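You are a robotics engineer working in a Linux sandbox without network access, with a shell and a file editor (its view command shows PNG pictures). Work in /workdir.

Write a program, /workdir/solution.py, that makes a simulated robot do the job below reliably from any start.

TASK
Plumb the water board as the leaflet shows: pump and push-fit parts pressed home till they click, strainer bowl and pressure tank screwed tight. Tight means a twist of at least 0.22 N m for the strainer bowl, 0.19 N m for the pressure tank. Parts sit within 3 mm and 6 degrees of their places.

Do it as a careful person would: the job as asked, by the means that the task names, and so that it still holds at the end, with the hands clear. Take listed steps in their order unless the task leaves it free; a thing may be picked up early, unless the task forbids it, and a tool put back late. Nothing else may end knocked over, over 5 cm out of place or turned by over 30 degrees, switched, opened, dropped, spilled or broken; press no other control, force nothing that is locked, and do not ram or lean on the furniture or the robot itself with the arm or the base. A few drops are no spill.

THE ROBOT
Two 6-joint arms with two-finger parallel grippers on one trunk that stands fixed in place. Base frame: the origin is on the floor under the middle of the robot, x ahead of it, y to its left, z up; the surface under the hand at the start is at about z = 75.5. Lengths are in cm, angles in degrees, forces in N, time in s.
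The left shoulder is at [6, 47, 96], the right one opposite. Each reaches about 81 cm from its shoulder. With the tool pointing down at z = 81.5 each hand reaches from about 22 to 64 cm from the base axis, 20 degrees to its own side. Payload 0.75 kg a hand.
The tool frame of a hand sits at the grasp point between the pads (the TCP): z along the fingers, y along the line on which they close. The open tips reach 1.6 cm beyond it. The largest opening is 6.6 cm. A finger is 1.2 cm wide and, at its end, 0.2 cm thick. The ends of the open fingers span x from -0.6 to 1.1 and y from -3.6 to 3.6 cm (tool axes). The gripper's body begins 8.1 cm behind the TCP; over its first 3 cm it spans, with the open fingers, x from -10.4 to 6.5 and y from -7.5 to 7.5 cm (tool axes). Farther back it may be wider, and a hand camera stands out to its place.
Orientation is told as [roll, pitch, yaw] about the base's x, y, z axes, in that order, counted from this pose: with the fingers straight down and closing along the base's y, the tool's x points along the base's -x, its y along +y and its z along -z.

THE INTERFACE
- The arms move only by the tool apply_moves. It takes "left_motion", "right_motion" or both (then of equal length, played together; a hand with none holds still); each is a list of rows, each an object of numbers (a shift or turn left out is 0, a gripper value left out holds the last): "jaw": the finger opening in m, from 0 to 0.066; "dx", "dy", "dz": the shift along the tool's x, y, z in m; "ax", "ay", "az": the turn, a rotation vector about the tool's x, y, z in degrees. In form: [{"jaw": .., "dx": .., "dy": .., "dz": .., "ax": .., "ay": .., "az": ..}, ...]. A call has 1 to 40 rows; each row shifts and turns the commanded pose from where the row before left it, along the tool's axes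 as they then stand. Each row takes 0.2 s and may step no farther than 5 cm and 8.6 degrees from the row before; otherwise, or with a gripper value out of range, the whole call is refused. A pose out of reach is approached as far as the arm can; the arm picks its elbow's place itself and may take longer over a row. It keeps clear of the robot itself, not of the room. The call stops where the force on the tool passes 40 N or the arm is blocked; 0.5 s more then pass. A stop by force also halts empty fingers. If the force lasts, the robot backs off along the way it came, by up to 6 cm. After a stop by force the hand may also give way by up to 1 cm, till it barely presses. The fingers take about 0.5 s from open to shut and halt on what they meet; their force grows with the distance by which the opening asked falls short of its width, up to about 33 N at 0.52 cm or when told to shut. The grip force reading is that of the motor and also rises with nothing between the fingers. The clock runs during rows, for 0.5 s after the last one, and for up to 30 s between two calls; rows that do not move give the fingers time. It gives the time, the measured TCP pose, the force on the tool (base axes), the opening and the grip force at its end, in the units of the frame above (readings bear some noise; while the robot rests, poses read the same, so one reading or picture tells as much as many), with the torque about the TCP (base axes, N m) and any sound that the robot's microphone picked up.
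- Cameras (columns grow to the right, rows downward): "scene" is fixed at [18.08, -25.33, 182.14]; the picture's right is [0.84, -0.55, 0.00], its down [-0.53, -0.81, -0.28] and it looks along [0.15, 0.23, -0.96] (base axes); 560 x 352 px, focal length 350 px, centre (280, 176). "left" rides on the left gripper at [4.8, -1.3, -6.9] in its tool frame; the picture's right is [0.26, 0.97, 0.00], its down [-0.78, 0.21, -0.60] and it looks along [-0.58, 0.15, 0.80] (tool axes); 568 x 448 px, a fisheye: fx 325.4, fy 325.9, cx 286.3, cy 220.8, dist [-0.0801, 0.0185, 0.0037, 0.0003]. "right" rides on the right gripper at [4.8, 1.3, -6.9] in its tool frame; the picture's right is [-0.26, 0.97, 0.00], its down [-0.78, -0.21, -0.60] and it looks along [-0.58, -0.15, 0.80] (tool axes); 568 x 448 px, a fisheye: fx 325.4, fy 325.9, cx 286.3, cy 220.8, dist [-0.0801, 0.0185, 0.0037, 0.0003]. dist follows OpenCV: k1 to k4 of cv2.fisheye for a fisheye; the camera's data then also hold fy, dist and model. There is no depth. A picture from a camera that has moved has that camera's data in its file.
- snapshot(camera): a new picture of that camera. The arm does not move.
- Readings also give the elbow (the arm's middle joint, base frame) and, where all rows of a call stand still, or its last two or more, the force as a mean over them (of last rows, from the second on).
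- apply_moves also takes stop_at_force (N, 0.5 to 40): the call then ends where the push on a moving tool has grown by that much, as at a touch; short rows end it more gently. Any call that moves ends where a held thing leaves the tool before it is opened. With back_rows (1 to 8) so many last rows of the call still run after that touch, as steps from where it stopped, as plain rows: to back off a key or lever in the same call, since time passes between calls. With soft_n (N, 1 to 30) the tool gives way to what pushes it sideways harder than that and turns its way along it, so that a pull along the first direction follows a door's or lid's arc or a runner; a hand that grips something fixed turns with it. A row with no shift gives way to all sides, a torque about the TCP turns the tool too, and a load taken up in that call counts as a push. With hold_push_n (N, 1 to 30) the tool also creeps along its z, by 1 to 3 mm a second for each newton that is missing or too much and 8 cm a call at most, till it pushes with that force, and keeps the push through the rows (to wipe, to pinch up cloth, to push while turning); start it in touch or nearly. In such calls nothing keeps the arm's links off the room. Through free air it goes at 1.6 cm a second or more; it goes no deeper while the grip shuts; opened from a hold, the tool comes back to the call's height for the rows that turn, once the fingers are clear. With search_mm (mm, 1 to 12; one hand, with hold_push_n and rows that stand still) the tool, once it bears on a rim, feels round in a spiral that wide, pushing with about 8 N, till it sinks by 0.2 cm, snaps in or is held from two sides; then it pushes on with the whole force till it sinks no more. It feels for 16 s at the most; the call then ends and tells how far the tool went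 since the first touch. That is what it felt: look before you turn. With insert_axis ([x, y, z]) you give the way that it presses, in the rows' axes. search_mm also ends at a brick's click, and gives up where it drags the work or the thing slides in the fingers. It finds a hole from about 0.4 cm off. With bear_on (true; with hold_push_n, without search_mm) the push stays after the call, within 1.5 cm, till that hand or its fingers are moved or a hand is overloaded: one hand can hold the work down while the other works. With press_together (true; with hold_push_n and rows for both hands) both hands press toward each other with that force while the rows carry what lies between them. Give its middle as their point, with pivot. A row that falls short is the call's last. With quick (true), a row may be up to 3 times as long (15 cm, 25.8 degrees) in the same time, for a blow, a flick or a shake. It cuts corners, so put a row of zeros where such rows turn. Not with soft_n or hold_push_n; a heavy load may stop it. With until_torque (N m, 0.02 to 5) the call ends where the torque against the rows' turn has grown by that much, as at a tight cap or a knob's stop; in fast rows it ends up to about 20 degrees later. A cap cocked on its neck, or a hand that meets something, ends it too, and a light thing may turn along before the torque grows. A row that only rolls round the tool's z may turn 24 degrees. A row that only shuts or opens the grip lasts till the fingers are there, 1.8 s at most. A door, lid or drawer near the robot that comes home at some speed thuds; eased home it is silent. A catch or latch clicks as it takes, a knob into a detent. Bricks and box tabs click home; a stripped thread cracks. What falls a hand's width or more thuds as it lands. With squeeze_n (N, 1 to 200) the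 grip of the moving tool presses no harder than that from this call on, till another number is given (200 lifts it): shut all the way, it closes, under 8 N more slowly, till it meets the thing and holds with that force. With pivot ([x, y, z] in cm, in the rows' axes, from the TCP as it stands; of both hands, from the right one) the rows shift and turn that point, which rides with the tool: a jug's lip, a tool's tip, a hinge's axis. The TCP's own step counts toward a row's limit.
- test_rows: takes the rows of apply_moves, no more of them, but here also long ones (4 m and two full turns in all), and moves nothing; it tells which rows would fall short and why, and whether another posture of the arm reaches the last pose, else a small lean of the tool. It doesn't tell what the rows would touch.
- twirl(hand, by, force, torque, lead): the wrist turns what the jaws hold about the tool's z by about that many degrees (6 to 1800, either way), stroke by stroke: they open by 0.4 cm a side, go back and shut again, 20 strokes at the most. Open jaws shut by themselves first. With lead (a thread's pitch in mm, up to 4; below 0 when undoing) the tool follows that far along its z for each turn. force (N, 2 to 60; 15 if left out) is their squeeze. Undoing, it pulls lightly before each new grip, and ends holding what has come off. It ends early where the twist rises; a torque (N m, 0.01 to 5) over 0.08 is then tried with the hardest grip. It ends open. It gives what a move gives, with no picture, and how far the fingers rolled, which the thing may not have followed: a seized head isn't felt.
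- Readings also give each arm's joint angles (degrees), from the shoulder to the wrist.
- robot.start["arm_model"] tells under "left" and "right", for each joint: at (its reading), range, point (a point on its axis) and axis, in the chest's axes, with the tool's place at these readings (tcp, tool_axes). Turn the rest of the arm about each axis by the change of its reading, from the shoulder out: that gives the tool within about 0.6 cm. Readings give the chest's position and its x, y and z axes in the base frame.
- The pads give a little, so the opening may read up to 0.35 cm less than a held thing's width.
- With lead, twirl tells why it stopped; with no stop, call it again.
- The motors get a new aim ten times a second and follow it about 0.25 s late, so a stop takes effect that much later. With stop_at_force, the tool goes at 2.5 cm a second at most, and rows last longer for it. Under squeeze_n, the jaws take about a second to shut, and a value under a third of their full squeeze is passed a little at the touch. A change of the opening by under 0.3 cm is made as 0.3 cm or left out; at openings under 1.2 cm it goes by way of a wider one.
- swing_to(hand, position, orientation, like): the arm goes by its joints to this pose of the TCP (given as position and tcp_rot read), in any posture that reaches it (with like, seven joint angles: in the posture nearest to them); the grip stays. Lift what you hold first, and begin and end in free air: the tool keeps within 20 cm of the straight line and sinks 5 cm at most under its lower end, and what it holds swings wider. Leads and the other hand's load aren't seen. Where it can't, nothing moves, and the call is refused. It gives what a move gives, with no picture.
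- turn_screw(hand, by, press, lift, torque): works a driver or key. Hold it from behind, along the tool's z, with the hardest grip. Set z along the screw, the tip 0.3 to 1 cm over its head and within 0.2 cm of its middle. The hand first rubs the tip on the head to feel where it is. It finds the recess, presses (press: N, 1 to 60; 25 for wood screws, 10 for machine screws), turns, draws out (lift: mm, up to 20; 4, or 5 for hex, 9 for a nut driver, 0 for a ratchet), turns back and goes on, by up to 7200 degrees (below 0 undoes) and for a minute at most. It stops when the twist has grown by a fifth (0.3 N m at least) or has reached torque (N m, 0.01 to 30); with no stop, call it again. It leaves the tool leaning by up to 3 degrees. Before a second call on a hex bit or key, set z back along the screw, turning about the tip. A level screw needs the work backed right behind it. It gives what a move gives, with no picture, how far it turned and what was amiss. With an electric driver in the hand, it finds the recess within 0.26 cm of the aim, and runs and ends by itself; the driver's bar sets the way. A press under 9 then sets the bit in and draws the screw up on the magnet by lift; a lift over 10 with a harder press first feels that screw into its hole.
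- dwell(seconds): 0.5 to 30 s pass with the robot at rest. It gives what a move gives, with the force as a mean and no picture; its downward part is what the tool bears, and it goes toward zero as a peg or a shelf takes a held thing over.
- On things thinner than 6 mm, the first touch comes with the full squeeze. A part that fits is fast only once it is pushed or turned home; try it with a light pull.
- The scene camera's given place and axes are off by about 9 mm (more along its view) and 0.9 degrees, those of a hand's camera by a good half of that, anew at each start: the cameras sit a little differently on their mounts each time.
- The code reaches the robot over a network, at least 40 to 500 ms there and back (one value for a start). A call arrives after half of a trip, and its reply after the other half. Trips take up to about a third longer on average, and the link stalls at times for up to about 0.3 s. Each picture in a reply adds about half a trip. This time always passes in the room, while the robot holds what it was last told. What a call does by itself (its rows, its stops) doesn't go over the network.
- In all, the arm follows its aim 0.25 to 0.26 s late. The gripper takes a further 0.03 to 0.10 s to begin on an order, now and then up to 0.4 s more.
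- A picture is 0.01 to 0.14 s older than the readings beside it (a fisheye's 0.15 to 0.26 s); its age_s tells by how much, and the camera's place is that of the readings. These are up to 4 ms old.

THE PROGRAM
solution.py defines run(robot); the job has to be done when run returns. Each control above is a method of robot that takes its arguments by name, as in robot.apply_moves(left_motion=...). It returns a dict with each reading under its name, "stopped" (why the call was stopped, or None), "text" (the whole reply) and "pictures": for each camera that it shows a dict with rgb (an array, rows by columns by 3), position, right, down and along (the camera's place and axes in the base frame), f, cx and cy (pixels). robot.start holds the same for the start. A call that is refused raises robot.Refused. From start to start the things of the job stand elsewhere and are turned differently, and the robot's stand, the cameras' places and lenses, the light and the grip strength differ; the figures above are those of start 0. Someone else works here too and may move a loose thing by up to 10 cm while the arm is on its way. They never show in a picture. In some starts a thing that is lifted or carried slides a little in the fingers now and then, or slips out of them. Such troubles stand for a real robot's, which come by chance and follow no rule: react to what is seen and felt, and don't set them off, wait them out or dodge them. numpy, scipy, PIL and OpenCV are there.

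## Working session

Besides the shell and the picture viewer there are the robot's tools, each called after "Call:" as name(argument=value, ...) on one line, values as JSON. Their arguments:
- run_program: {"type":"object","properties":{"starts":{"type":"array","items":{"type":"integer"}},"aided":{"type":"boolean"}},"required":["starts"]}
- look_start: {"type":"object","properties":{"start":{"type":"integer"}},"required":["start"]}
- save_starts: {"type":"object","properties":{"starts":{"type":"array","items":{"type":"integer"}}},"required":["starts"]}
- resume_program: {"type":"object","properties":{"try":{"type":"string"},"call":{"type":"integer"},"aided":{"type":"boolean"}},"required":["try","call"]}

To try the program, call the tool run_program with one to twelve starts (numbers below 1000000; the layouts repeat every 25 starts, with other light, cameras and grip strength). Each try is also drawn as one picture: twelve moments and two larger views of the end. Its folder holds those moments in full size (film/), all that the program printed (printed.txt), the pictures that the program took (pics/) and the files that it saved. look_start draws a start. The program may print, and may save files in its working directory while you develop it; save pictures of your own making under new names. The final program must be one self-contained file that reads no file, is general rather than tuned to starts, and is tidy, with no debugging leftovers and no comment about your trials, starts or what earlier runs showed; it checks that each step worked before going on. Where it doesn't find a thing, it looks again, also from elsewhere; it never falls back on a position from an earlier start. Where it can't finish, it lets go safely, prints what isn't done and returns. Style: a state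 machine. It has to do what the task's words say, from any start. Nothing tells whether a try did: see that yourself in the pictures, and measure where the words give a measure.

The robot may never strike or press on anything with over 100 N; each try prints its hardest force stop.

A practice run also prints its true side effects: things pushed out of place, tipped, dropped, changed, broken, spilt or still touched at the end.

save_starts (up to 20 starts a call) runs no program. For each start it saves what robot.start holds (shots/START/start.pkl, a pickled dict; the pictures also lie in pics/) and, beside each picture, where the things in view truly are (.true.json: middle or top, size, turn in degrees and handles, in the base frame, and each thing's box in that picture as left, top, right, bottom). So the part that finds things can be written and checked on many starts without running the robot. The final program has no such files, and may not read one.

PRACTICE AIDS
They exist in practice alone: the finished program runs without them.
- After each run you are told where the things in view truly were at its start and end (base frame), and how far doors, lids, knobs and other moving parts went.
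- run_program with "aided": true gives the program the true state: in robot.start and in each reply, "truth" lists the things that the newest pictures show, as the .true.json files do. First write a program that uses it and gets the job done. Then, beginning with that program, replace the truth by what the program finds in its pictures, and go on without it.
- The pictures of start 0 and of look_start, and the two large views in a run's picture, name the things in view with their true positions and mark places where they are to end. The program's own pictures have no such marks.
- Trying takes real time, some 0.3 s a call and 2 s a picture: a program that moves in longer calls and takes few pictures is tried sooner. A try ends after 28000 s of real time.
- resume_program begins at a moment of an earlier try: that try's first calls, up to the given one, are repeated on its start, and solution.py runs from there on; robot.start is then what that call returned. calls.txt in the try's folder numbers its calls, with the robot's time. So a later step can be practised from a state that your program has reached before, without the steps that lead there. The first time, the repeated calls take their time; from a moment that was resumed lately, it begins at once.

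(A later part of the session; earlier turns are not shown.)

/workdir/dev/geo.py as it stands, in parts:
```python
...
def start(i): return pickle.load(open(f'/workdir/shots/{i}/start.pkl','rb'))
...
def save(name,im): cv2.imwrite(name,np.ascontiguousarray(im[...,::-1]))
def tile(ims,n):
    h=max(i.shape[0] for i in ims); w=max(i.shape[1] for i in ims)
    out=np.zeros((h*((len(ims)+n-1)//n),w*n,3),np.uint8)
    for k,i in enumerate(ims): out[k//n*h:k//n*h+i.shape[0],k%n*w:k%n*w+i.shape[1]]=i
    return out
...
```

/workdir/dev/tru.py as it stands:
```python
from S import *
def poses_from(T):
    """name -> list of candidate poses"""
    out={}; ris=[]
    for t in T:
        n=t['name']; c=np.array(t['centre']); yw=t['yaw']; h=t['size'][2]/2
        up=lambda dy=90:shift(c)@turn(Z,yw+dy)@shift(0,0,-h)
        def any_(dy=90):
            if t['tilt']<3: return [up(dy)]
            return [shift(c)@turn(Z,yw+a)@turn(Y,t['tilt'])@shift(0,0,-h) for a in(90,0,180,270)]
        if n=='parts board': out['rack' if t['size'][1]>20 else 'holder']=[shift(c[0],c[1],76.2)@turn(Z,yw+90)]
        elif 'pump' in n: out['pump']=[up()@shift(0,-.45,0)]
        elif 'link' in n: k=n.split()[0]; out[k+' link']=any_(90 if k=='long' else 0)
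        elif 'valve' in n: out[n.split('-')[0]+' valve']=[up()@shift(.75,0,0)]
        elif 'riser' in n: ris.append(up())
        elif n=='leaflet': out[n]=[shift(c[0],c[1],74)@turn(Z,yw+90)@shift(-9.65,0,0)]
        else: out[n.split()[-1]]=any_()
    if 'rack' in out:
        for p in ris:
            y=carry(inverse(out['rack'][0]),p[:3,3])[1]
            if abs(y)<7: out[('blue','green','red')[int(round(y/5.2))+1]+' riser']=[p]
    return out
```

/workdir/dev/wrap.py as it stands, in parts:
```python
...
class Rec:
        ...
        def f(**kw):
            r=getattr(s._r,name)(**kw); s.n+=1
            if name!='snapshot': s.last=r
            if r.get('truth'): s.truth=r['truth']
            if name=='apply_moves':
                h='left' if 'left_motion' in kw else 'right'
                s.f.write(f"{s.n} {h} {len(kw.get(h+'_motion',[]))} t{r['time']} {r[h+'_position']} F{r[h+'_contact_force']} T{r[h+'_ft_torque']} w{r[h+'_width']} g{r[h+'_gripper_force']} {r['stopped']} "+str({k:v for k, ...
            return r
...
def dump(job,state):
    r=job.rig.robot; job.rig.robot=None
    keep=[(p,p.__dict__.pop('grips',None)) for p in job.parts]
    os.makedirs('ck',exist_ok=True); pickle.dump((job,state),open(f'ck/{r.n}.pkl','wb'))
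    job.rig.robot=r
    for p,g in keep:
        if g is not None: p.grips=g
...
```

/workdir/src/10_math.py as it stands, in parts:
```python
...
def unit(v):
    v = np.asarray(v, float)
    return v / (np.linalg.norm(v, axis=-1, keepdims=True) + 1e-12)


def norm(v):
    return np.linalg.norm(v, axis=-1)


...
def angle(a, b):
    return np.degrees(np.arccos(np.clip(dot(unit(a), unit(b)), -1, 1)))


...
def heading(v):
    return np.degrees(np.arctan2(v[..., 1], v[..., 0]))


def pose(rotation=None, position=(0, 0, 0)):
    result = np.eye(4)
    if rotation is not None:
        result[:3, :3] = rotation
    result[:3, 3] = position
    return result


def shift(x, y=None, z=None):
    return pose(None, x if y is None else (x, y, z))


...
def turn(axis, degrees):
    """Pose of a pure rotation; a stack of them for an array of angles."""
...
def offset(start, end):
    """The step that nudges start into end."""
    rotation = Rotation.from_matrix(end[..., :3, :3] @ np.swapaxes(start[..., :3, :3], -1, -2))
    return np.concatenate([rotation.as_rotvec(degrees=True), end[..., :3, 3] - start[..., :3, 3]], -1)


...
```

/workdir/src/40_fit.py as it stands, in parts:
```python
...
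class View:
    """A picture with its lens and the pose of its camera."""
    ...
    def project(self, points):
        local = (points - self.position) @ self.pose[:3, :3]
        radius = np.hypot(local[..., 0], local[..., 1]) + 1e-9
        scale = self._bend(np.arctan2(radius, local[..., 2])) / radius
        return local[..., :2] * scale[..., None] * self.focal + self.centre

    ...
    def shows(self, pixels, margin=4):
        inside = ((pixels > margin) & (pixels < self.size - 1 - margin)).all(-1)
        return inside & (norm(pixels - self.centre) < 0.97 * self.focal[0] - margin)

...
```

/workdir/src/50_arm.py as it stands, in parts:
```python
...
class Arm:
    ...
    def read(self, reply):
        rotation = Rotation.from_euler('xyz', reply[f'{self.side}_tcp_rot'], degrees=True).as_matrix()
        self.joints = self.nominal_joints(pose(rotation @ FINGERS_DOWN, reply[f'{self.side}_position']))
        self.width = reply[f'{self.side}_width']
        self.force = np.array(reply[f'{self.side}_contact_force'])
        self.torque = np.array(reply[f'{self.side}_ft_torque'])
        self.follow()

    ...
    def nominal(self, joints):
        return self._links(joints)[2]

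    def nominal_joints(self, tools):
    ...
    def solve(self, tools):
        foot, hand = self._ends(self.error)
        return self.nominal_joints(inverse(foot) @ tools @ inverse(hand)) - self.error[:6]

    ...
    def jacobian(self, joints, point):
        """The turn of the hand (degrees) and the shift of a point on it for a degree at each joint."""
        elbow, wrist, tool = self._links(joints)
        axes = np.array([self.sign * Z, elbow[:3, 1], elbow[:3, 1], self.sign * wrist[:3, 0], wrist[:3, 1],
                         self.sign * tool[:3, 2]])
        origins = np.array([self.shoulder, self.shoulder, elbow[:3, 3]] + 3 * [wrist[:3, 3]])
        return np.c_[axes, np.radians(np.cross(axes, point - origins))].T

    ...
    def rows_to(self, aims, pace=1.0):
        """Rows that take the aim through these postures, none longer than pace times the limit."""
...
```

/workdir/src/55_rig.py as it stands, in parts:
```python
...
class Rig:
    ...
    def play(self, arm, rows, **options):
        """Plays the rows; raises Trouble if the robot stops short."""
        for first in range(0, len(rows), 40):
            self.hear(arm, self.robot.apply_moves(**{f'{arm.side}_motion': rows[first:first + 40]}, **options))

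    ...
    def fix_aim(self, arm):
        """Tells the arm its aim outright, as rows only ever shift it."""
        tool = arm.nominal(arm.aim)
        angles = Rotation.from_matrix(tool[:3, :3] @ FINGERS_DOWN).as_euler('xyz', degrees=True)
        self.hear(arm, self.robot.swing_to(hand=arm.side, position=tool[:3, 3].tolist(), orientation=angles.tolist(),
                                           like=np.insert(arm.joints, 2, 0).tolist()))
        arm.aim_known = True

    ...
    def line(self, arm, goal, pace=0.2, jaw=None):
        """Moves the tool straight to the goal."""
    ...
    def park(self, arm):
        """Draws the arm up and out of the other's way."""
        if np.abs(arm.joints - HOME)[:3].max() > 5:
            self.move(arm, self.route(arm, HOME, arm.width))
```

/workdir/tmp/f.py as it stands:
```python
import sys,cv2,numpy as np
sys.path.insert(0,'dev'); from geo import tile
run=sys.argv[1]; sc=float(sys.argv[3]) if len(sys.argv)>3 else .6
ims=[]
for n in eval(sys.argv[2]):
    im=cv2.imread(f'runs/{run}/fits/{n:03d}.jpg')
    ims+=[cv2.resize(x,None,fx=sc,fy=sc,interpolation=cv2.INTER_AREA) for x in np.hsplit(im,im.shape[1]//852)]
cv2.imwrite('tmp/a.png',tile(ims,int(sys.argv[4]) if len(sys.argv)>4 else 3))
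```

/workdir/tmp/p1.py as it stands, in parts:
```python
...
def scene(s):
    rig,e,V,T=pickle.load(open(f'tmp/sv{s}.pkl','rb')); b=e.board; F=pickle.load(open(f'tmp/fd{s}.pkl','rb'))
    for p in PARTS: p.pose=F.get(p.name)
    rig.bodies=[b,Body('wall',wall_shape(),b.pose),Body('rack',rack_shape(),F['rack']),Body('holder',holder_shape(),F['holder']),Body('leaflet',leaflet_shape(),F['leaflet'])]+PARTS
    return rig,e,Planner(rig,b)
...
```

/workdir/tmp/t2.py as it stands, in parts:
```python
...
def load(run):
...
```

```bash
cd /workdir; grep -n "stopped" runs/019_start0/moves.txt | cut -c1-700; sed -n 1,8p runs/019_start0/moves.txt | cut -c1-150;  awk '$1>=127&&$1<=131' runs/019_start0/moves.txt | cut -c1-150; python3 tmp/f.py 019_start0 '[38,39,40,43]' 0.6 2
```

```text
5:74 right 5 t116.0 [38.44, -1.98, 79.88] F[1.5, 2.6, 3.2] T[0.59, -0.47, 0.02] w4.8 g32.2 stopped in row 5 (right hand): the force on the tool passed its limit at 40 N (the readings are from after the stop); the commanded pose is now the measured one {"right joints allow a turn about the tool's z of": [210.0, -140.0], 'the right tool went since the first touch': [-0.11, 0.02, -0.3], 'stops so far': '1, the hardest at 40 N', 'stopped in row 5 (right hand)': 'the force on the tool passed its limit at 40 N (the readings are from after the stop); the commanded pose is now the measured one'}
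80:168 right 5 t249.6 [47.16, 1.27, 84.27] F[-13.9, -15.5, -2.5] T[0.22, -0.28, -0.05] w0.9 g33.0 stopped in row 5 (right hand): it sank and bears again, or is held from two sides; the commanded pose is now the measured one {"right joints allow a turn about the tool's z of": [120.0, -220.0], 'the right tool went since the first touch': [0.34, 0.07, -0.46], 'stops so far': '1, the hardest at 40 N', 'stopped in row 5 (right hand)': 'it sank and bears again, or is held from two sides; the commanded pose is now the measured one'}
114:211 right 5 t306.6 [34.07, 6.14, 83.22] F[-9.0, -15.4, -1.7] T[0.35, -0.11, -0.04] w1.05 g33.0 stopped in row 5 (right hand): it sank and bears again, or is held from two sides; the commanded pose is now the measured one {"right joints allow a turn about the tool's z of": [200.0, -140.0], 'the right tool went since the first touch': [0.36, -0.37, -1.23], 'stops so far': '1, the hardest at 40 N', 'stopped in row 5 (right hand)': 'it sank and bears again, or is held from two sides; the commanded pose is now the measured one'}
70 right 2 t102.7 [38.56, -1.99, 80.61] F[-2.4, -4.1, -2.1] T[-0.19, 0.27, -0.02] w4.8 g33.2 None {"right joints allow a turn about the tool's z of": 
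71 right 2 t103.7 [38.51, -2.05, 80.2] F[4.6, 6.4, 1.8] T[-0.11, 0.11, 0.01] w4.8 g32.8 None {"right joints allow a turn about the tool's z of": [210.
72 right 1 t104.5 [38.53, -2.02, 80.18] F[1.4, 2.1, 1.6] T[-0.37, 0.13, -0.04] w4.8 g32.5 None {"right joints allow a turn about the tool's z of": [21
73 right 1 t105.2 [38.54, -2.01, 80.17] F[-2.4, -3.2, 4.9] T[-0.36, 0.27, -0.07] w4.8 g33.2 None {"right joints allow a turn about the tool's z of": [
74 right 5 t116.0 [38.44, -1.98, 79.88] F[1.5, 2.6, 3.2] T[0.59, -0.47, 0.02] w4.8 g32.2 stopped in row 5 (right hand): the force on the tool passed i
75 right 2 t117.0 [38.47, -1.93, 79.83] F[0.4, 0.2, -1.0] T[0.14, -0.19, 0.02] w5.79 g0.0 None {"right joints allow a turn about the tool's z of": [21
76 right 14 t120.3 [38.73, -1.53, 84.74] F[-0.8, -1.3, -7.1] T[0.25, -0.22, 0.0] w5.79 g0.0 None {"right joints allow a turn about the tool's z of": [
78 left 13 t124.3 [46.54, 21.55, 84.06] F[-11.0, 6.8, 2.1] T[0.17, 0.34, 0.05] w3.69 g0.1 None {"left joints allow a turn about the tool's z of": [120
127 left 3 t184.3 [38.62, 33.03, 78.23] F[2.0, -0.8, 4.9] T[0.19, 0.28, -0.01] w6.39 g0.0 None {"left joints allow a turn about the tool's z of": [170
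128 left 2 t185.2 [38.65, 33.04, 77.81] F[-5.4, 2.3, 9.9] T[0.31, 0.31, 0.11] w6.39 g0.2 None {"left joints allow a turn about the tool's z of": [170.
129 left 5 t191.6 [38.75, 33.29, 77.77] F[-1.2, 5.2, 10.8] T[0.37, 0.03, 0.16] w5.79 g2.2 None {"left joints allow a turn about the tool's z of": [170
130 left 5 t193.2 [38.75, 33.29, 77.77] F[-2.4, 4.8, 11.3] T[0.35, -0.04, 0.17] w5.79 g1.3 None {"left joints allow a turn about the tool's z of": [17
131 right 20 t198.7 [57.35, -32.97, 86.04] F[13.3, 3.6, -3.9] T[-0.02, -0.33, -0.05] w2.58 g0.1 None {"right joints allow a turn about the tool's z of
```

View /workdir/tmp/a.png

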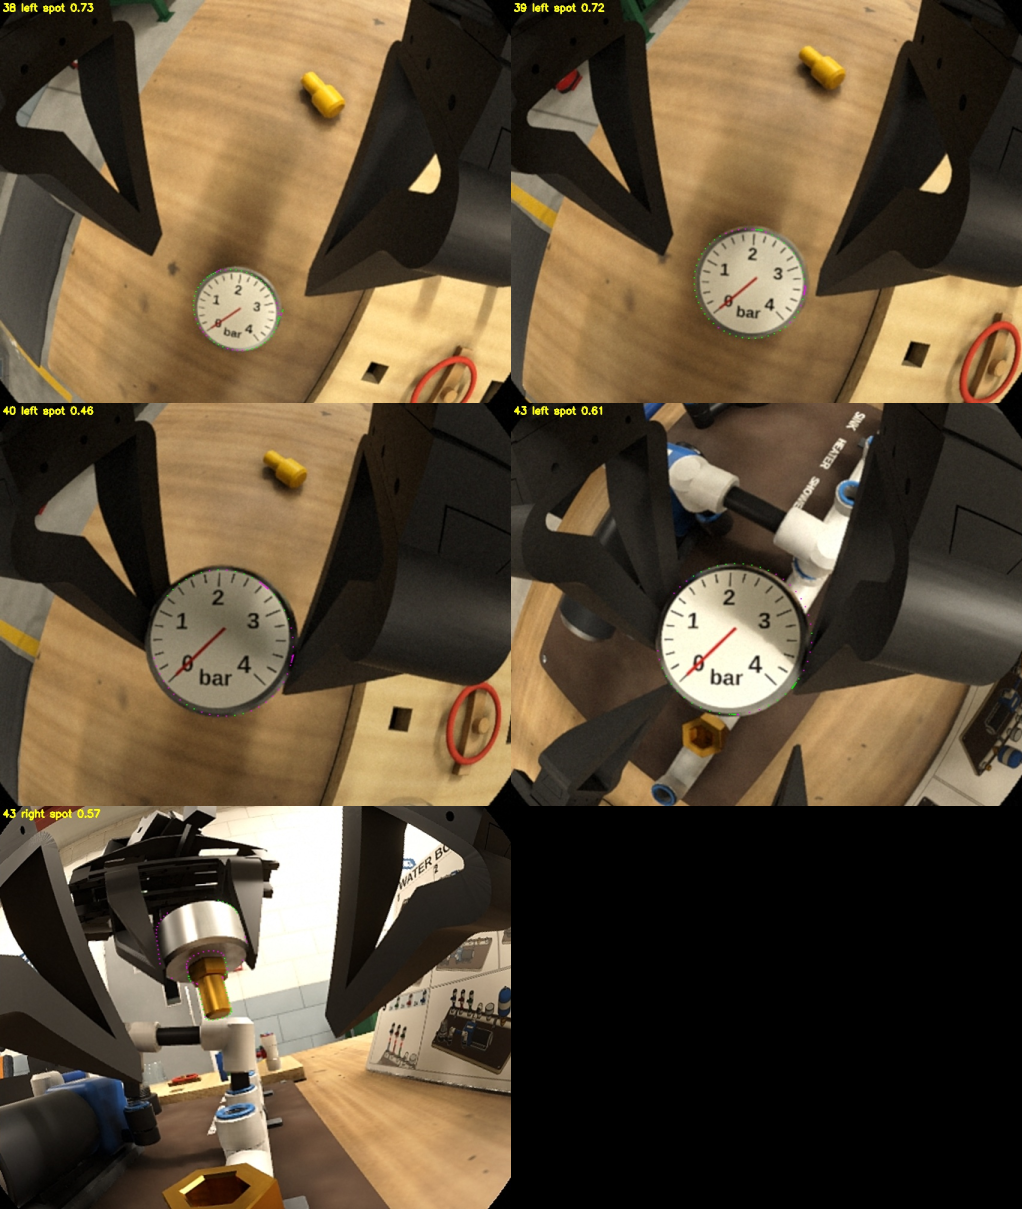

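```bash
cd /workdir; cp dev/exp.py dev/exp1.py; cat > dev/exp.py <<'E'
from wrap import *
def run(robot):
    rig=Rig(robot); D={}
    rig.park(rig.right); a=rig.right; rig.fix_aim(a)
    t=np.array([50,-2,92.]); q=a.solve(shift(t)@turn(Z,heading(t-a.shoulder))@turn(Y,-22)@pose(FINGERS_DOWN)); print(q)
    rig.play(a,a.rows_to([q+(0,-6,0,0,0,0),q],1)+[{}]*3)
    def t(tag,n,f,**o):
        for i in range(n):
            r=robot.apply_moves(right_motion=f(i),**o); a.read(r); D.setdefault(tag,[]).append(np.r_[a.joints,r['right_position']])
    t('zero',8,lambda i:[{}])
    t('1e-5',14,lambda i:[{'dz':1e-7}])
    t('1e-3',14,lambda i:[{'dz':1e-5}])
    t('1e-2',14,lambda i:[{'dz':1e-4*(-1)**i}])
    t('3e-2',14,lambda i:[{'dz':3e-4*(-1)**i}])
    t('1e-1',14,lambda i:[{'dz':1e-3*(-1)**i}])
    t('3e-1',14,lambda i:[{'dz':3e-3*(-1)**i}])
    t('10x1e-2',14,lambda i:[{'dz':1e-4*(-1)**i}]*10)
    t('1e-1+rest',14,lambda i:[{'dz':1e-3*(-1)**i}]+[{}]*4)
    t('jaw',8,lambda i:[{'jaw':.05+.005*(-1)**i}])
    t('rot.1',14,lambda i:[{'az':.1*(-1)**i}])
    t('rot1',14,lambda i:[{'az':1*(-1)**i}])
    t('saf',14,lambda i:[{'dz':1e-3*(-1)**i}],stop_at_force=39)
    t('soft',14,lambda i:[{'dz':1e-3*(-1)**i}],soft_n=30)
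    for k,v in D.items():
        v=np.array(v); print(k,' '.join(f'{x:.2f}' for x in v[:,2]-q[2]),'| sd pos',v[:,6:].std(0))
E
```

```text
(no output)
```

Call:
run_program(starts=[0])

```text
start 0: the program ran to its end; ended at 189 s after 187 calls; force stops 0; side effects: none; picture: runs/020_start0/film.png
truly, at the start (base frame, cm): sealing ring middle [38.0, 33.0, 77.2], turned -90.0 degrees; strainer screen middle [46.2, 22.2, 76.0], turned -139.0 degrees; water pump middle [32.1, -33.2, 77.2], turned -70.0 degrees; strainer bowl middle [31.0, 36.5, 78.6], turned -90.0 degrees; long link pipe middle [49.1, -37.1, 77.0], turned -83.0 degrees; short link pipe middle [57.7, -31.5, 77.0], turned -83.0 degrees; pressure tank middle [64.8, -24.3, 76.8], turned -35.0 degrees; pressure gauge middle [39.3, 47.3, 76.4], turned -74.0 degrees; blanking stop middle [53.1, 48.1, 74.9], turned 56.0 degrees; riser pipe middle [46.0, 27.3, 77.5], turned -90.0 degrees; riser pipe middle [46.0, 37.7, 77.5], turned -90.0 degrees; riser pipe middle [46.0, 32.5, 77.5], turned -90.0 degrees; blue-handled stop valve middle [53.3, 32.5, 79.0], turned -90.0 degrees; red-handled stop valve middle [53.3, 27.3, 79.0], turned -90.0 degrees; green-handled stop valve middle [53.3, 37.7, 79.0], turned -90.0 degrees; parts board middle [42.5, 32.5, 75.9], turned -90.0 degrees
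truly, at the end (base frame, cm): sealing ring middle [38.0, 33.0, 77.2], turned -90.0 degrees; strainer screen middle [46.2, 22.2, 76.0], turned -139.0 degrees; water pump middle [32.1, -33.2, 77.2], turned -70.0 degrees; strainer bowl middle [31.0, 36.5, 78.6], turned -90.0 degrees; long link pipe middle [49.1, -37.1, 77.0], turned -83.0 degrees; short link pipe middle [57.7, -31.5, 77.0], turned -83.0 degrees; pressure tank middle [64.8, -24.3, 76.8], turned -35.0 degrees; pressure gauge middle [39.3, 47.3, 76.4], turned -74.0 degrees; blanking stop middle [53.1, 48.1, 74.9], turned 56.0 degrees; riser pipe middle [46.0, 27.3, 77.5], turned -90.0 degrees; riser pipe middle [46.0, 37.7, 77.5], turned -90.0 degrees; riser pipe middle [46.0, 32.5, 77.5], turned -90.0 degrees; blue-handled stop valve middle [53.3, 32.5, 79.0], turned -90.0 degrees; red-handled stop valve middle [53.3, 27.3, 79.0], turned -90.0 degrees; green-handled stop valve middle [53.3, 37.7, 79.0], turned -90.0 degrees; leaflet middle [77.4, -1.0, 87.3], turned -83.0 degrees
[45.65 45.28 49.16 -0.   63.56  0.  ]
zero 0.18 0.26 0.12 0.14 0.31 0.27 0.29 0.26 | sd pos [0.01 0.02 0.01]
1e-5 0.22 0.19 0.17 0.17 0.18 0.16 0.17 0.13 0.14 0.16 0.13 0.16 0.17 0.17 | sd pos [0.   0.01 0.04]
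1e-3 0.14 0.16 0.17 0.19 0.19 0.13 0.14 0.16 0.17 0.17 0.19 0.20 0.19 0.19 | sd pos [0.   0.01 0.03]
1e-2 0.12 0.04 0.24 0.27 0.36 0.28 0.28 0.22 0.28 0.35 0.46 0.48 0.55 0.44 | sd pos [0.01 0.03 0.07]
3e-2 0.45 0.59 0.54 0.50 0.50 0.50 0.46 0.46 0.49 0.36 0.45 0.49 0.50 0.52 | sd pos [0.01 0.01 0.05]
1e-1 0.52 0.46 0.46 0.46 0.42 0.50 0.42 0.41 0.40 0.52 0.50 0.32 0.37 0.38 | sd pos [0.01 0.01 0.01]
3e-1 0.48 0.74 0.78 0.74 0.62 0.48 0.42 0.33 0.37 0.42 0.48 0.44 0.50 0.54 | sd pos [0.01 0.03 0.05]
10x1e-2 0.36 0.25 0.45 0.50 0.44 0.30 0.51 0.41 0.46 0.61 0.49 0.53 0.63 0.33 | sd pos [0.01 0.02 0.07]
1e-1+rest 0.58 0.63 0.63 0.62 0.32 0.28 0.32 0.59 0.65 0.59 0.58 0.97 0.92 0.86 | sd pos [0.04 0.04 0.11]
jaw 0.96 0.87 0.78 0.72 0.78 0.98 0.71 0.93 | sd pos [0.04 0.02 0.06]
rot.1 0.93 0.93 0.89 0.92 1.05 0.95 0.78 0.86 0.79 0.56 0.38 0.34 0.25 0.19 | sd pos [0.02 0.03 0.14]
rot1 0.60 0.65 0.49 0.58 0.51 0.05 0.05 0.01 0.01 0.03 0.07 0.02 0.08 0.09 | sd pos [0.04 0.03 0.12]
saf -0.04 -0.06 0.14 0.04 -0.07 -0.19 0.12 0.42 0.37 0.44 0.40 0.34 0.48 0.38 | sd pos [0.05 0.04 0.12]
soft 0.33 0.27 0.27 0.22 0.23 0.27 0.25 0.25 0.28 0.19 0.25 0.20 0.20 0.20 | sd pos [0.01 0.01 0.01]
```

```bash
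cd /workdir; cat > dev/exp.py <<'E'
from wrap import *
def run(robot):
    rig=Rig(robot); D={}
    rig.park(rig.right); a=rig.right; rig.fix_aim(a)
    for k,(x,y,z,tilt) in enumerate(((45,-4,85,15),(30,-20,85,0))):
        t=np.array([x,y,z]); q=a.solve(shift(t)@turn(Z,heading(t-a.shoulder))@turn(Y,-tilt)@pose(FINGERS_DOWN)); print(q)
        rig.play(a,a.rows_to([q+(0,-16,0,0,0,0),q+(0,-6,0,0,0,0),q],1)+[{}]*3)
        rad=unit((t-a.shoulder)*(1,1,0))
        def go(tag,aim):
            r=robot.apply_moves(right_motion=a.rows_to([aim],1)); a.read(r)
            D.setdefault((k,tag),[]).append(np.r_[a.aim,np.array(r['right_joint angles'])[[0,1,3,4,5,6]],np.r_[a.torque,np.degrees(a.force)/100]@a.jacobian(a.joints,a.nominal(a.joints)[:3,3]),a.nominal(a.aim)[:3,3],r['right_position']])
        for n,sg in ((10,-1),(20,1),(20,-1),(10,1)):
            for i in range(n): go('rad',a.nominal_joints(shift(.1*sg*rad)@a.nominal(a.aim)))
        for n,sg in ((10,-1),(20,1),(20,-1),(10,1)):
            for i in range(n): go('elbow',a.aim+np.array([0,0,.12*sg,0,0,0]))
    pickle.dump(D,open('D.pkl','wb'))
E
cat > tmp/h5.py <<'E'
import sys; sys.path.insert(0,'dev')
from S import *
D=pickle.load(open(sys.argv[1],'rb'))
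W,H=330,250; im=np.full((H*len(D),W*4,3),255,np.uint8)
for r,(k,v) in enumerate(D.items()):
    v=np.array(v)
    for c,j in enumerate((1,2,4,12)):
        if j<12: ys=[(v[:,j]-v[0,j],(0,0,0)),(v[:,6+j]-v[0,j],(255,0,0))]; sc=100/max(np.abs(np.r_[ys[0][0],ys[1][0]]).max(),1)
        else: ys=[(v[:,13],(0,0,255)),(v[:,14],(0,160,0))]; sc=20
        for y,col in ys:
            p=np.c_[np.arange(len(y))*5+W*c+15,-y*sc+H*(r+.5)].astype(int); cv2.polylines(im,[p],False,col)
        cv2.putText(im,f'{k} j{j} full={100/sc:.1f}',(W*c+5,H*r+15),0,.45,(0,0,0)); cv2.line(im,(W*c,int(H*(r+.5))),(W*c+W-10,int(H*(r+.5))),(200,200,200))
save('tmp/a.png',im)
E
```

```text
(no output)
```

Call:
run_program(starts=[0])

```text
start 0: the program ran to its end; ended at 197 s after 244 calls; force stops 0; side effects: none; picture: runs/021_start0/film.png
truly, at the start (base frame, cm): sealing ring middle [38.0, 33.0, 77.2], turned -90.0 degrees; strainer screen middle [46.2, 22.2, 76.0], turned -139.0 degrees; water pump middle [32.1, -33.2, 77.2], turned -70.0 degrees; strainer bowl middle [31.0, 36.5, 78.6], turned -90.0 degrees; long link pipe middle [49.1, -37.1, 77.0], turned -83.0 degrees; short link pipe middle [57.7, -31.5, 77.0], turned -83.0 degrees; pressure tank middle [64.8, -24.3, 76.8], turned -35.0 degrees; pressure gauge middle [39.3, 47.3, 76.4], turned -74.0 degrees; blanking stop middle [53.1, 48.1, 74.9], turned 56.0 degrees; riser pipe middle [46.0, 27.3, 77.5], turned -90.0 degrees; riser pipe middle [46.0, 37.7, 77.5], turned -90.0 degrees; riser pipe middle [46.0, 32.5, 77.5], turned -90.0 degrees; blue-handled stop valve middle [53.3, 32.5, 79.0], turned -90.0 degrees; red-handled stop valve middle [53.3, 27.3, 79.0], turned -90.0 degrees; green-handled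 stop valve middle [53.3, 37.7, 79.0], turned -90.0 degrees; parts board middle [42.5, 32.5, 75.9], turned -90.0 degrees
truly, at the end (base frame, cm): sealing ring middle [38.0, 33.0, 77.2], turned -90.0 degrees; strainer screen middle [46.2, 22.2, 76.0], turned -139.0 degrees; water pump middle [32.1, -33.2, 77.2], turned -70.0 degrees; strainer bowl middle [31.0, 36.5, 78.6], turned -90.0 degrees; long link pipe middle [49.1, -37.1, 77.0], turned -83.0 degrees; short link pipe middle [57.7, -31.5, 77.0], turned -83.0 degrees; pressure tank middle [64.8, -24.3, 76.8], turned -35.0 degrees; pressure gauge middle [39.3, 47.3, 76.4], turned -74.0 degrees; blanking stop middle [53.1, 48.1, 74.9], turned 56.0 degrees; riser pipe middle [46.0, 27.3, 77.5], turned -90.0 degrees; riser pipe middle [46.0, 37.7, 77.5], turned -90.0 degrees; riser pipe middle [46.0, 32.5, 77.5], turned -90.0 degrees; blue-handled stop valve middle [53.3, 32.5, 79.0], turned -90.0 degrees; red-handled stop valve middle [53.3, 27.3, 79.0], turned -90.0 degrees; green-handled stop valve middle [53.3, 37.7, 79.0], turned -90.0 degrees; parts board middle [55.0, -36.4, 75.1], turned -83.0 degrees
[47.8  42.11 67.22 -0.   55.67  0.  ]
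[ 48.38  13.34 115.53  -0.    51.13  -0.  ]
```

```bash
cd /workdir; python3 tmp/h5.py runs/021_start0/D.pkl
```

```text
(no output)
```

View /workdir/tmp/a.png

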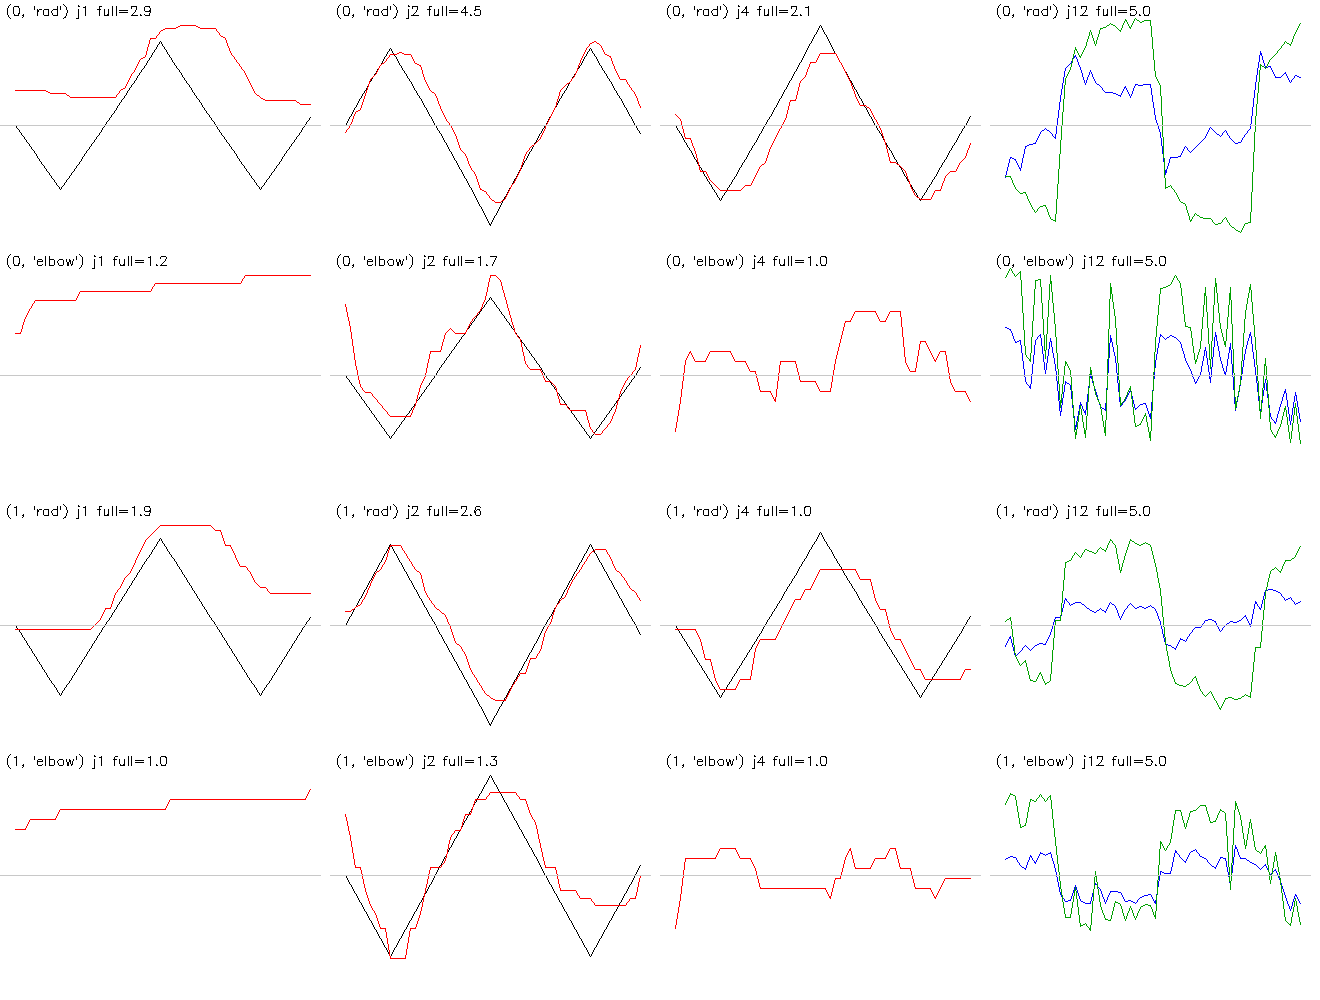

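```bash
cd /workdir; cat > tmp/h6.py <<'E'
import sys; sys.path.insert(0,'dev')
import S
from S import *
from scipy.optimize import least_squares
D=pickle.load(open('runs/016_start0/D.pkl','rb'))
st=pickle.load(open('shots/0/start.pkl','rb'))
for side in('left','right'):
    a=Arm(side,st); d=[x for x in D if x[0]==side]; J=np.array([x[5][[0,1,3,4,5,6]] for x in d]); P=np.array([x[6] for x in d]); R=np.array([pose(Rotation.from_euler('xyz',x[7],degrees=True).as_matrix()@FINGERS_DOWN,x[6]) for x in d])
    o=offset(a.nominal(J),R); print(side,'raw mean',o.mean(0),'sd',o.std(0))
    for k in range(3): print('   ',o[34*k:34*k+34].mean(0),o[34*k:34*k+34].std(0))
    sh=a.shoulder.copy()
    def f(x):
        a.shoulder=sh+x[:3]*(1,1,1); o=offset(a.nominal(J+np.r_[0,x[3:5],0,0,0]),R); return np.r_[(o/(.05,.05,.05,.03,.03,.03)).ravel(),x/.3]
    x=least_squares(f,np.zeros(5)).x; print(x.round(3)*10,f(x)[:-5].reshape(-1,6).std(0))
E
python3 tmp/h6.py; python3 - <<'E'
import json,glob
for s in range(8):
    for t in json.load(open(glob.glob(f'/workdir/shots/{s}/pics/*scene.true.json')[0])):
        if 'gauge' in t.get('name',''): print(s,t)
E
```

```text
left raw mean [-0.02 -0.02  0.03 -0.03  0.02  0.02] sd [0.05 0.05 0.05 0.02 0.03 0.04]
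    [-0.01 -0.04  0.03 -0.03  0.01  0.02] [0.03 0.05 0.04 0.02 0.03 0.03]
    [-0.02 -0.01  0.04 -0.04  0.02  0.  ] [0.06 0.05 0.06 0.02 0.02 0.02]
    [-0.03 -0.01  0.03 -0.02  0.01  0.04] [0.05 0.05 0.04 0.03 0.02 0.05]
[-0.19  0.05 -0.27 -0.89  0.59] [0.94 1.02 0.95 0.77 0.84 1.1 ]
right raw mean [ 0.04 -0.04 -0.05 -0.03 -0.01  0.03] sd [0.04 0.05 0.05 0.03 0.03 0.04]
    [ 0.03 -0.05 -0.04 -0.04 -0.02  0.03] [0.04 0.06 0.05 0.02 0.02 0.02]
    [ 0.03 -0.05 -0.05 -0.04 -0.02  0.01] [0.05 0.05 0.04 0.02 0.02 0.02]
    [ 0.06 -0.02 -0.05 -0.02 -0.    0.05] [0.04 0.04 0.05 0.03 0.03 0.04]
[-0.24 -0.08 -0.3  -0.99  0.45] [0.86 1.06 0.92 0.84 0.89 1.03]Traceback (most recent call last):
  File "<stdin>", line 4, in <module>
AttributeError: 'str' object has no attribute 'get'
```

```bash
cd /workdir; python3 - <<'E'
import json,glob,pickle
for s in range(8):
    d=json.load(open(glob.glob(f'/workdir/shots/{s}/pics/*scene.true.json')[0]))
    for t in (d if isinstance(d,list) else [v for v in d.values() if isinstance(v,list)][0]):
        if 'gauge' in str(t): print(s,t)
E
cat start0/pics/000_left.json; grep -n snapshot runs/018_start0/calls.txt | head -3; cat dev/tru.py; cat tmp/f.py
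```

```text
0 {'name': 'pressure gauge', 'centre': [39.3, 47.3, 76.4], 'size': [4.2, 4.2, 4.7], 'yaw': -74.0, 'tilt': 0, 'foot_top_z': [74.0, 78.7], 'box': [213, 51, 226, 66]}
1 {'name': 'pressure gauge', 'centre': [76.3, 28.2, 76.4], 'size': [4.2, 4.2, 4.7], 'yaw': -20.0, 'tilt': 0, 'foot_top_z': [74.0, 78.7], 'box': [165, 90, 179, 104]}
2 {'name': 'pressure gauge', 'centre': [51.1, 40.4, 76.4], 'size': [4.2, 4.2, 4.7], 'yaw': -55.0, 'tilt': 0, 'foot_top_z': [74.0, 78.7], 'box': [203, 298, 225, 322]}
3 {'name': 'pressure gauge', 'centre': [31.1, -4.1, 76.4], 'size': [4.2, 4.2, 4.7], 'yaw': -75.0, 'tilt': 0, 'foot_top_z': [74.0, 78.7], 'box': [244, 160, 255, 175]}
4 {'name': 'pressure gauge', 'centre': [46.0, 46.4, 76.4], 'size': [4.2, 4.2, 4.7], 'yaw': 160.0, 'tilt': 0, 'foot_top_z': [74.0, 78.7], 'box': [118, 105, 135, 123]}
5 {'name': 'pressure gauge', 'centre': [67.8, 34.7, 76.4], 'size': [4.2, 4.2, 4.7], 'yaw': -159.0, 'tilt': 0, 'foot_top_z': [74.0, 78.7], 'box': [202, 35, 216, 50]}
6 {'name': 'pressure gauge', 'centre': [59.5, 25.1, 76.4], 'size': [4.2, 4.2, 4.7], 'yaw': 101.0, 'tilt': 0, 'foot_top_z': [74.0, 78.7], 'box': [255, 96, 270, 113]}
7 {'name': 'pressure gauge', 'centre': [76.1, 34.3, 76.4], 'size': [4.2, 4.2, 4.7], 'yaw': -94.0, 'tilt': 0, 'foot_top_z': [74.0, 78.7], 'box': [241, 58, 256, 74]}
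{"position": [27.68, 33.95, 116.18], "right": [-0.2551, 0.9669, 0.0045], "down": [0.7803, 0.2031, 0.5916], "along": [0.5711, 0.1544, -0.8062], "f": 325.4, "cx": 286.3, "cy": 220.8, "fy": 325.9, "dist": [-0.0801, 0.0185, 0.0037, 0.0003], "model": "fisheye", "age_s": 0.194}1:1 0.1 s snapshot
4:4 3.3 s snapshot
6:6 5.2 s snapshot
from S import *
def poses_from(T):
    """name -> list of candidate poses"""
    out={}; ris=[]
    for t in T:
        n=t['name']; c=np.array(t['centre']); yw=t['yaw']; h=t['size'][2]/2
        up=lambda dy=90:shift(c)@turn(Z,yw+dy)@shift(0,0,-h)
        def any_(dy=90):
            if t['tilt']<3: return [up(dy)]
            return [shift(c)@turn(Z,yw+a)@turn(Y,t['tilt'])@shift(0,0,-h) for a in(90,0,180,270)]
        if n=='parts board': out['rack' if t['size'][1]>20 else 'holder']=[shift(c[0],c[1],76.2)@turn(Z,yw+90)]
        elif 'pump' in n: out['pump']=[up()@shift(0,-.45,0)]
        elif 'link' in n: k=n.split()[0]; out[k+' link']=any_(90 if k=='long' else 0)
        elif 'valve' in n: out[n.split('-')[0]+' valve']=[up()@shift(.75,0,0)]
        elif 'riser' in n: ris.append(up())
        elif n=='leaflet': out[n]=[shift(c[0],c[1],74)@turn(Z,yw+90)@shift(-9.65,0,0)]
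        else: out[n.split()[-1]]=any_()
    if 'rack' in out:
        for p in ris:
            y=carry(inverse(out['rack'][0]),p[:3,3])[1]
            if abs(y)<7: out[('blue','green','red')[int(round(y/5.2))+1]+' riser']=[p]
    return out
import sys,cv2,numpy as np
sys.path.insert(0,'dev'); from geo import tile
run=sys.argv[1]; sc=float(sys.argv[3]) if len(sys.argv)>3 else .6
ims=[]
for n in eval(sys.argv[2]):
    im=cv2.imread(f'runs/{run}/fits/{n:03d}.jpg')
    ims+=[cv2.resize(x,None,fx=sc,fy=sc,interpolation=cv2.INTER_AREA) for x in np.hsplit(im,im.shape[1]//852)]
cv2.imwrite('tmp/a.png',tile(ims,int(sys.argv[4]) if len(sys.argv)>4 else 3))
```

```bash
cd /workdir; cat > tmp/g1.py <<'E'
import sys; sys.path.insert(0,'dev')
from wrap import *
import exp1; sys.modules['exp'].J=exp1.J if 'exp' in sys.modules else None
E
cat > tmp/g1.py <<'E'
import sys; sys.path.insert(0,'dev')
from wrap import *
import types; m=types.ModuleType('exp'); sys.modules['exp']=m
class J(Job): pass
m.J=J
job,st=pickle.load(open('runs/018_start0/ck/42.pkl','rb'))
for p in job.parts: print(p.name,p.middle,angle(p.pose[:3,2],Z))
import glob
fs=sorted(glob.glob('runs/019_start0/pics/*.png')); print(fs[-4:])
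ims=[cv2.imread(f)[::-1,::-1,::-1] for f in fs[-2:]]
f2=sorted(glob.glob('runs/018_start0/pics/*.png')); print(f2[-9:])
ims+=[cv2.imread(f)[::-1,::-1,::-1] for f in f2[-7:-3]]
save('tmp/a.png',tile([cv2.resize(i[60:330,130:400],None,fx=1.7,fy=1.7,interpolation=cv2.INTER_CUBIC) for i in ims],3))
E
python3 tmp/g1.py
```

```text
pump [ 31.61 -33.6   77.37] 0.1816578933782922
screen [45.98 21.94 75.96] 1.7758982345760013
ring [37.84 32.87 76.89] 0.32357841062461284
bowl [30.68 36.38 78.8 ] 1.5558709216619813
short link [ 57.34 -31.91  77.28] 1.3583107724914205
long link [ 48.64 -37.46  77.32] 0.439461085589263
tank [ 64.44 -24.72  76.84] 90.67815563591287
stop [52.85 47.65 74.56] 92.08988901466269
gauge [39.17 47.38 76.19] 3.8404838983610787
green riser [45.93 32.26 78.75] 0.48240136706989983
red riser [45.83 37.63 78.78] 0.11554140975144214
blue riser [45.88 27.02 78.76] 1.0866206618436731
green valve [53.13 37.47 79.9 ] 4.462414224972508
red valve [53.02 26.96 80.06] 3.4157520795776715
blue valve [52.97 32.27 80.15] 2.9589035751386943
['runs/019_start0/pics/251_left.png', 'runs/019_start0/pics/258_left.png', 'runs/019_start0/pics/264_left.png', 'runs/019_start0/pics/265_right.png']
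['runs/018_start0/pics/272_left.png', 'runs/018_start0/pics/284_left.png', 'runs/018_start0/pics/289_left.png', 'runs/018_start0/pics/290_right.png', 'runs/018_start0/pics/294_left.png', 'runs/018_start0/pics/295_right.png', 'runs/018_start0/pics/316_left.png', 'runs/018_start0/pics/319_left.png', 'runs/018_start0/pics/321_left.png']
```

View /workdir/tmp/a.png

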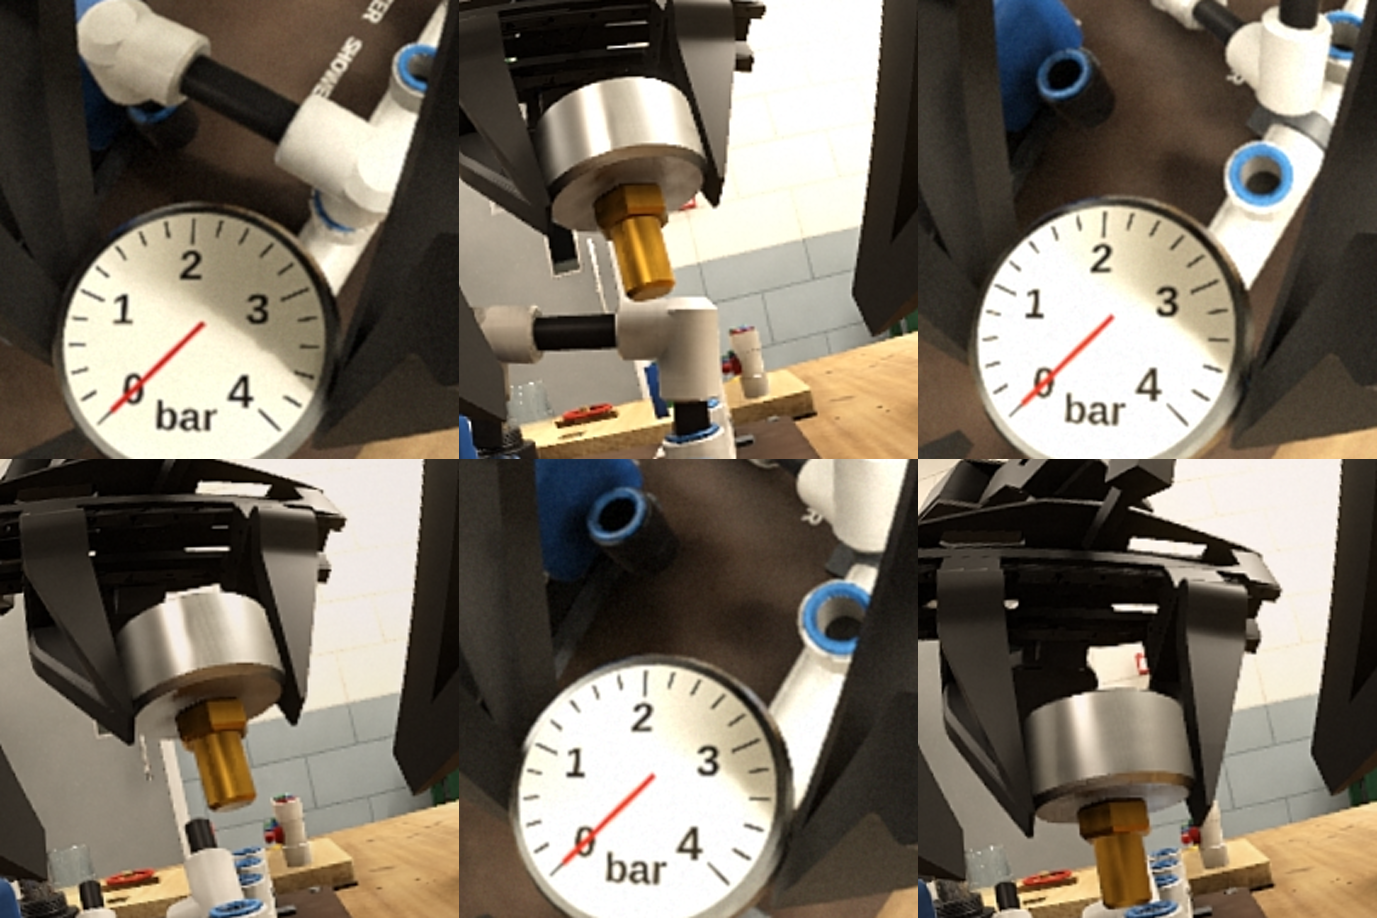

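```bash
cd /workdir; python3 tmp/f.py 019_start0 '[14,15,8,11]' 0.55 3
```

```text
(no output)
```

View /workdir/tmp/a.png

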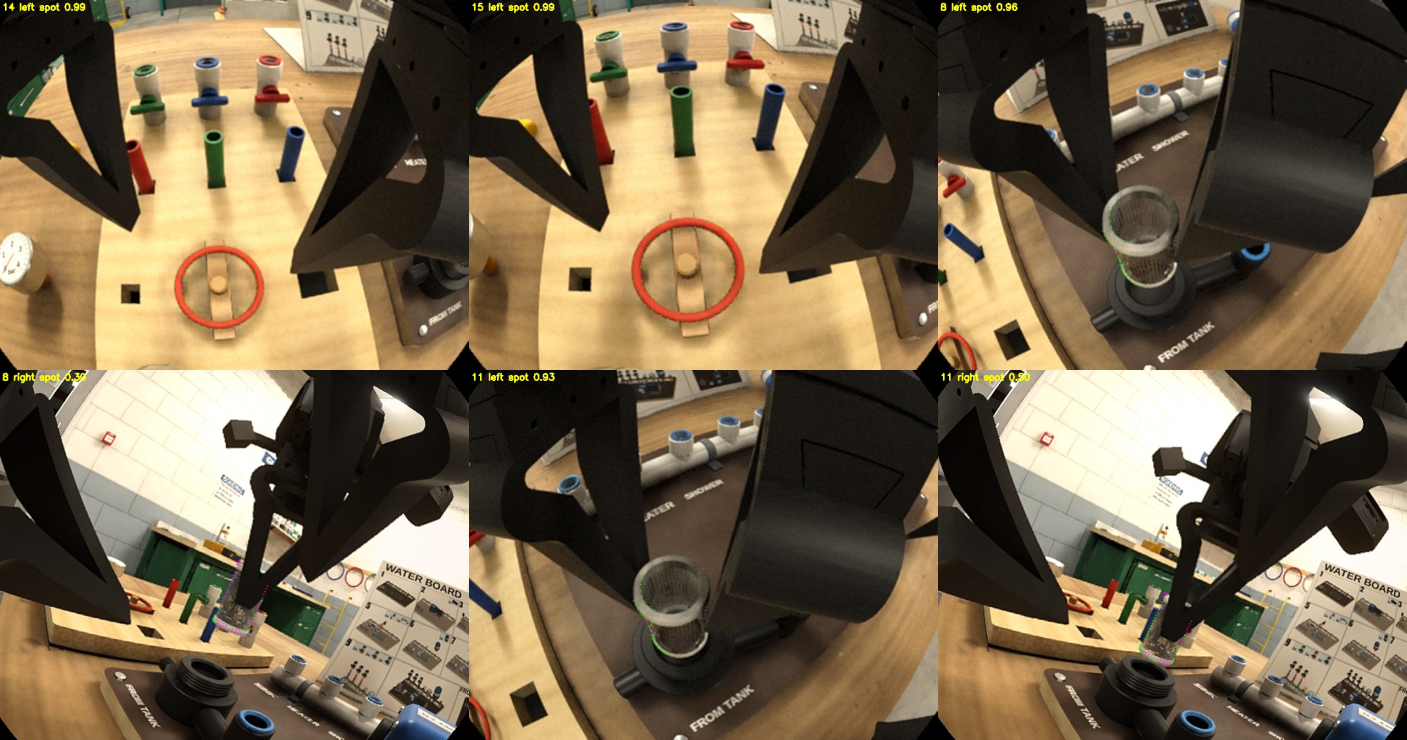

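```bash
cd /workdir; cat > tmp/ld.py <<'E'
import sys; sys.path.insert(0,'dev')
from wrap import *
import types; m=types.ModuleType('exp'); sys.modules['exp']=m
class J(Job): pass
m.J=J
def load(run,n): return pickle.load(open(f'runs/{run}/ck/{n}.pkl','rb'))[0]
E
cat > tmp/g1.py <<'E'
from ld import *
job=load('019_start0',130); a=job.rig.left
print(a.nominal(a.joints),a.tool,a.error,offset(a.stated_mount,a.mount),job.rig.right.error,offset(job.rig.right.stated_mount,job.rig.right.mount),sep='\n')
for b in job.rig.bodies: print(b.name,b.position)
E
python3 tmp/g1.py
```

```text
[[-0.93  0.38  0.02 38.75]
 [ 0.38  0.93  0.01 33.29]
 [-0.01  0.02 -1.   77.77]
 [ 0.    0.    0.    1.  ]]
[[-0.93  0.37 -0.01 38.47]
 [ 0.37  0.93  0.   33.15]
 [ 0.01 -0.   -1.   78.33]
 [ 0.    0.    0.    1.  ]]
[ 0.01 -0.12 -0.66  1.55  1.63 -0.46 -0.03  0.18  0.34 -0.1   0.26  0.03 -0.16  0.01  0.01 -0.07]
[ 0.05 -0.02  0.87 -0.6  -0.26 -0.07]
[-0.08 -0.19  0.02 -0.52  1.66 -2.24  0.03 -0.18  0.05 -0.01  0.17  0.01 -0.12 -0.02  0.06  0.03]
[-0.02 -0.03  0.33  0.11 -0.65  0.2 ]
board [42.65 -0.34 75.5 ]
wall [42.65 -0.34 75.5 ]
rack [42.26 32.31 76.22]
holder [ 54.36 -36.8   76.24]
leaflet [67.9  -2.57 74.09]
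ring [37.91 32.99 76.89]
bowl [30.68 36.31 76.13]
short link [ 57.34 -31.85  74.37]
long link [ 48.65 -37.48  74.41]
green riser [45.89 32.28 74.12]
red riser [45.84 37.63 74.15]
blue riser [45.82 27.08 74.13]
green valve [53.79 37.48 75.68]
red valve [53.77 27.05 75.86]
blue valve [53.74 32.29 75.95]
pump [38.17 -3.15 76.  ]
tank [ 58.99 -20.84  76.92]
gauge [39.28 47.5  73.81]
screen [35.77 15.78 78.21]
stop [54.04 49.31 74.63]
```

```bash
cd /workdir; cat > tmp/g1.py <<'E'
from ld import *
import glob
c=np.array([38,33,77.]); L=[]
for f in sorted(glob.glob('runs/01[89]_start0/pics/*t.png')):
    d=json.load(open(f[:-4]+'.json')); d['rgb']=cv2.imread(f)[...,::-1]; v=View(d); p=v.project(c); r=norm(v.position-c)
    if v.shows(p,30) and r<32: 
        k=int(325*5/r); im=cv2.getRectSubPix(v.rgb,(2*k,2*k),tuple(map(float,p)))[::-1,::-1]
        L.append((angle(v.position-c,Z),r,cv2.resize(im,(330,330),interpolation=cv2.INTER_CUBIC),f))
L.sort(key=lambda x:-x[0]); L=L[:6]+sorted(L,key=lambda x:x[1])[:2]; print([(round(a),round(r),f[-14:]) for a,r,_,f in L])
save('tmp/a.png',tile([x[2] for x in L],4))
E
python3 tmp/g1.py
```

```text
[(24, 11, 's/151_left.png'), (22, 11, 's/147_left.png'), (20, 14, 's/149_left.png'), (18, 14, 's/144_left.png'), (17, 24, 's/034_left.png'), (22, 11, 's/147_left.png'), (24, 11, 's/151_left.png')]
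```

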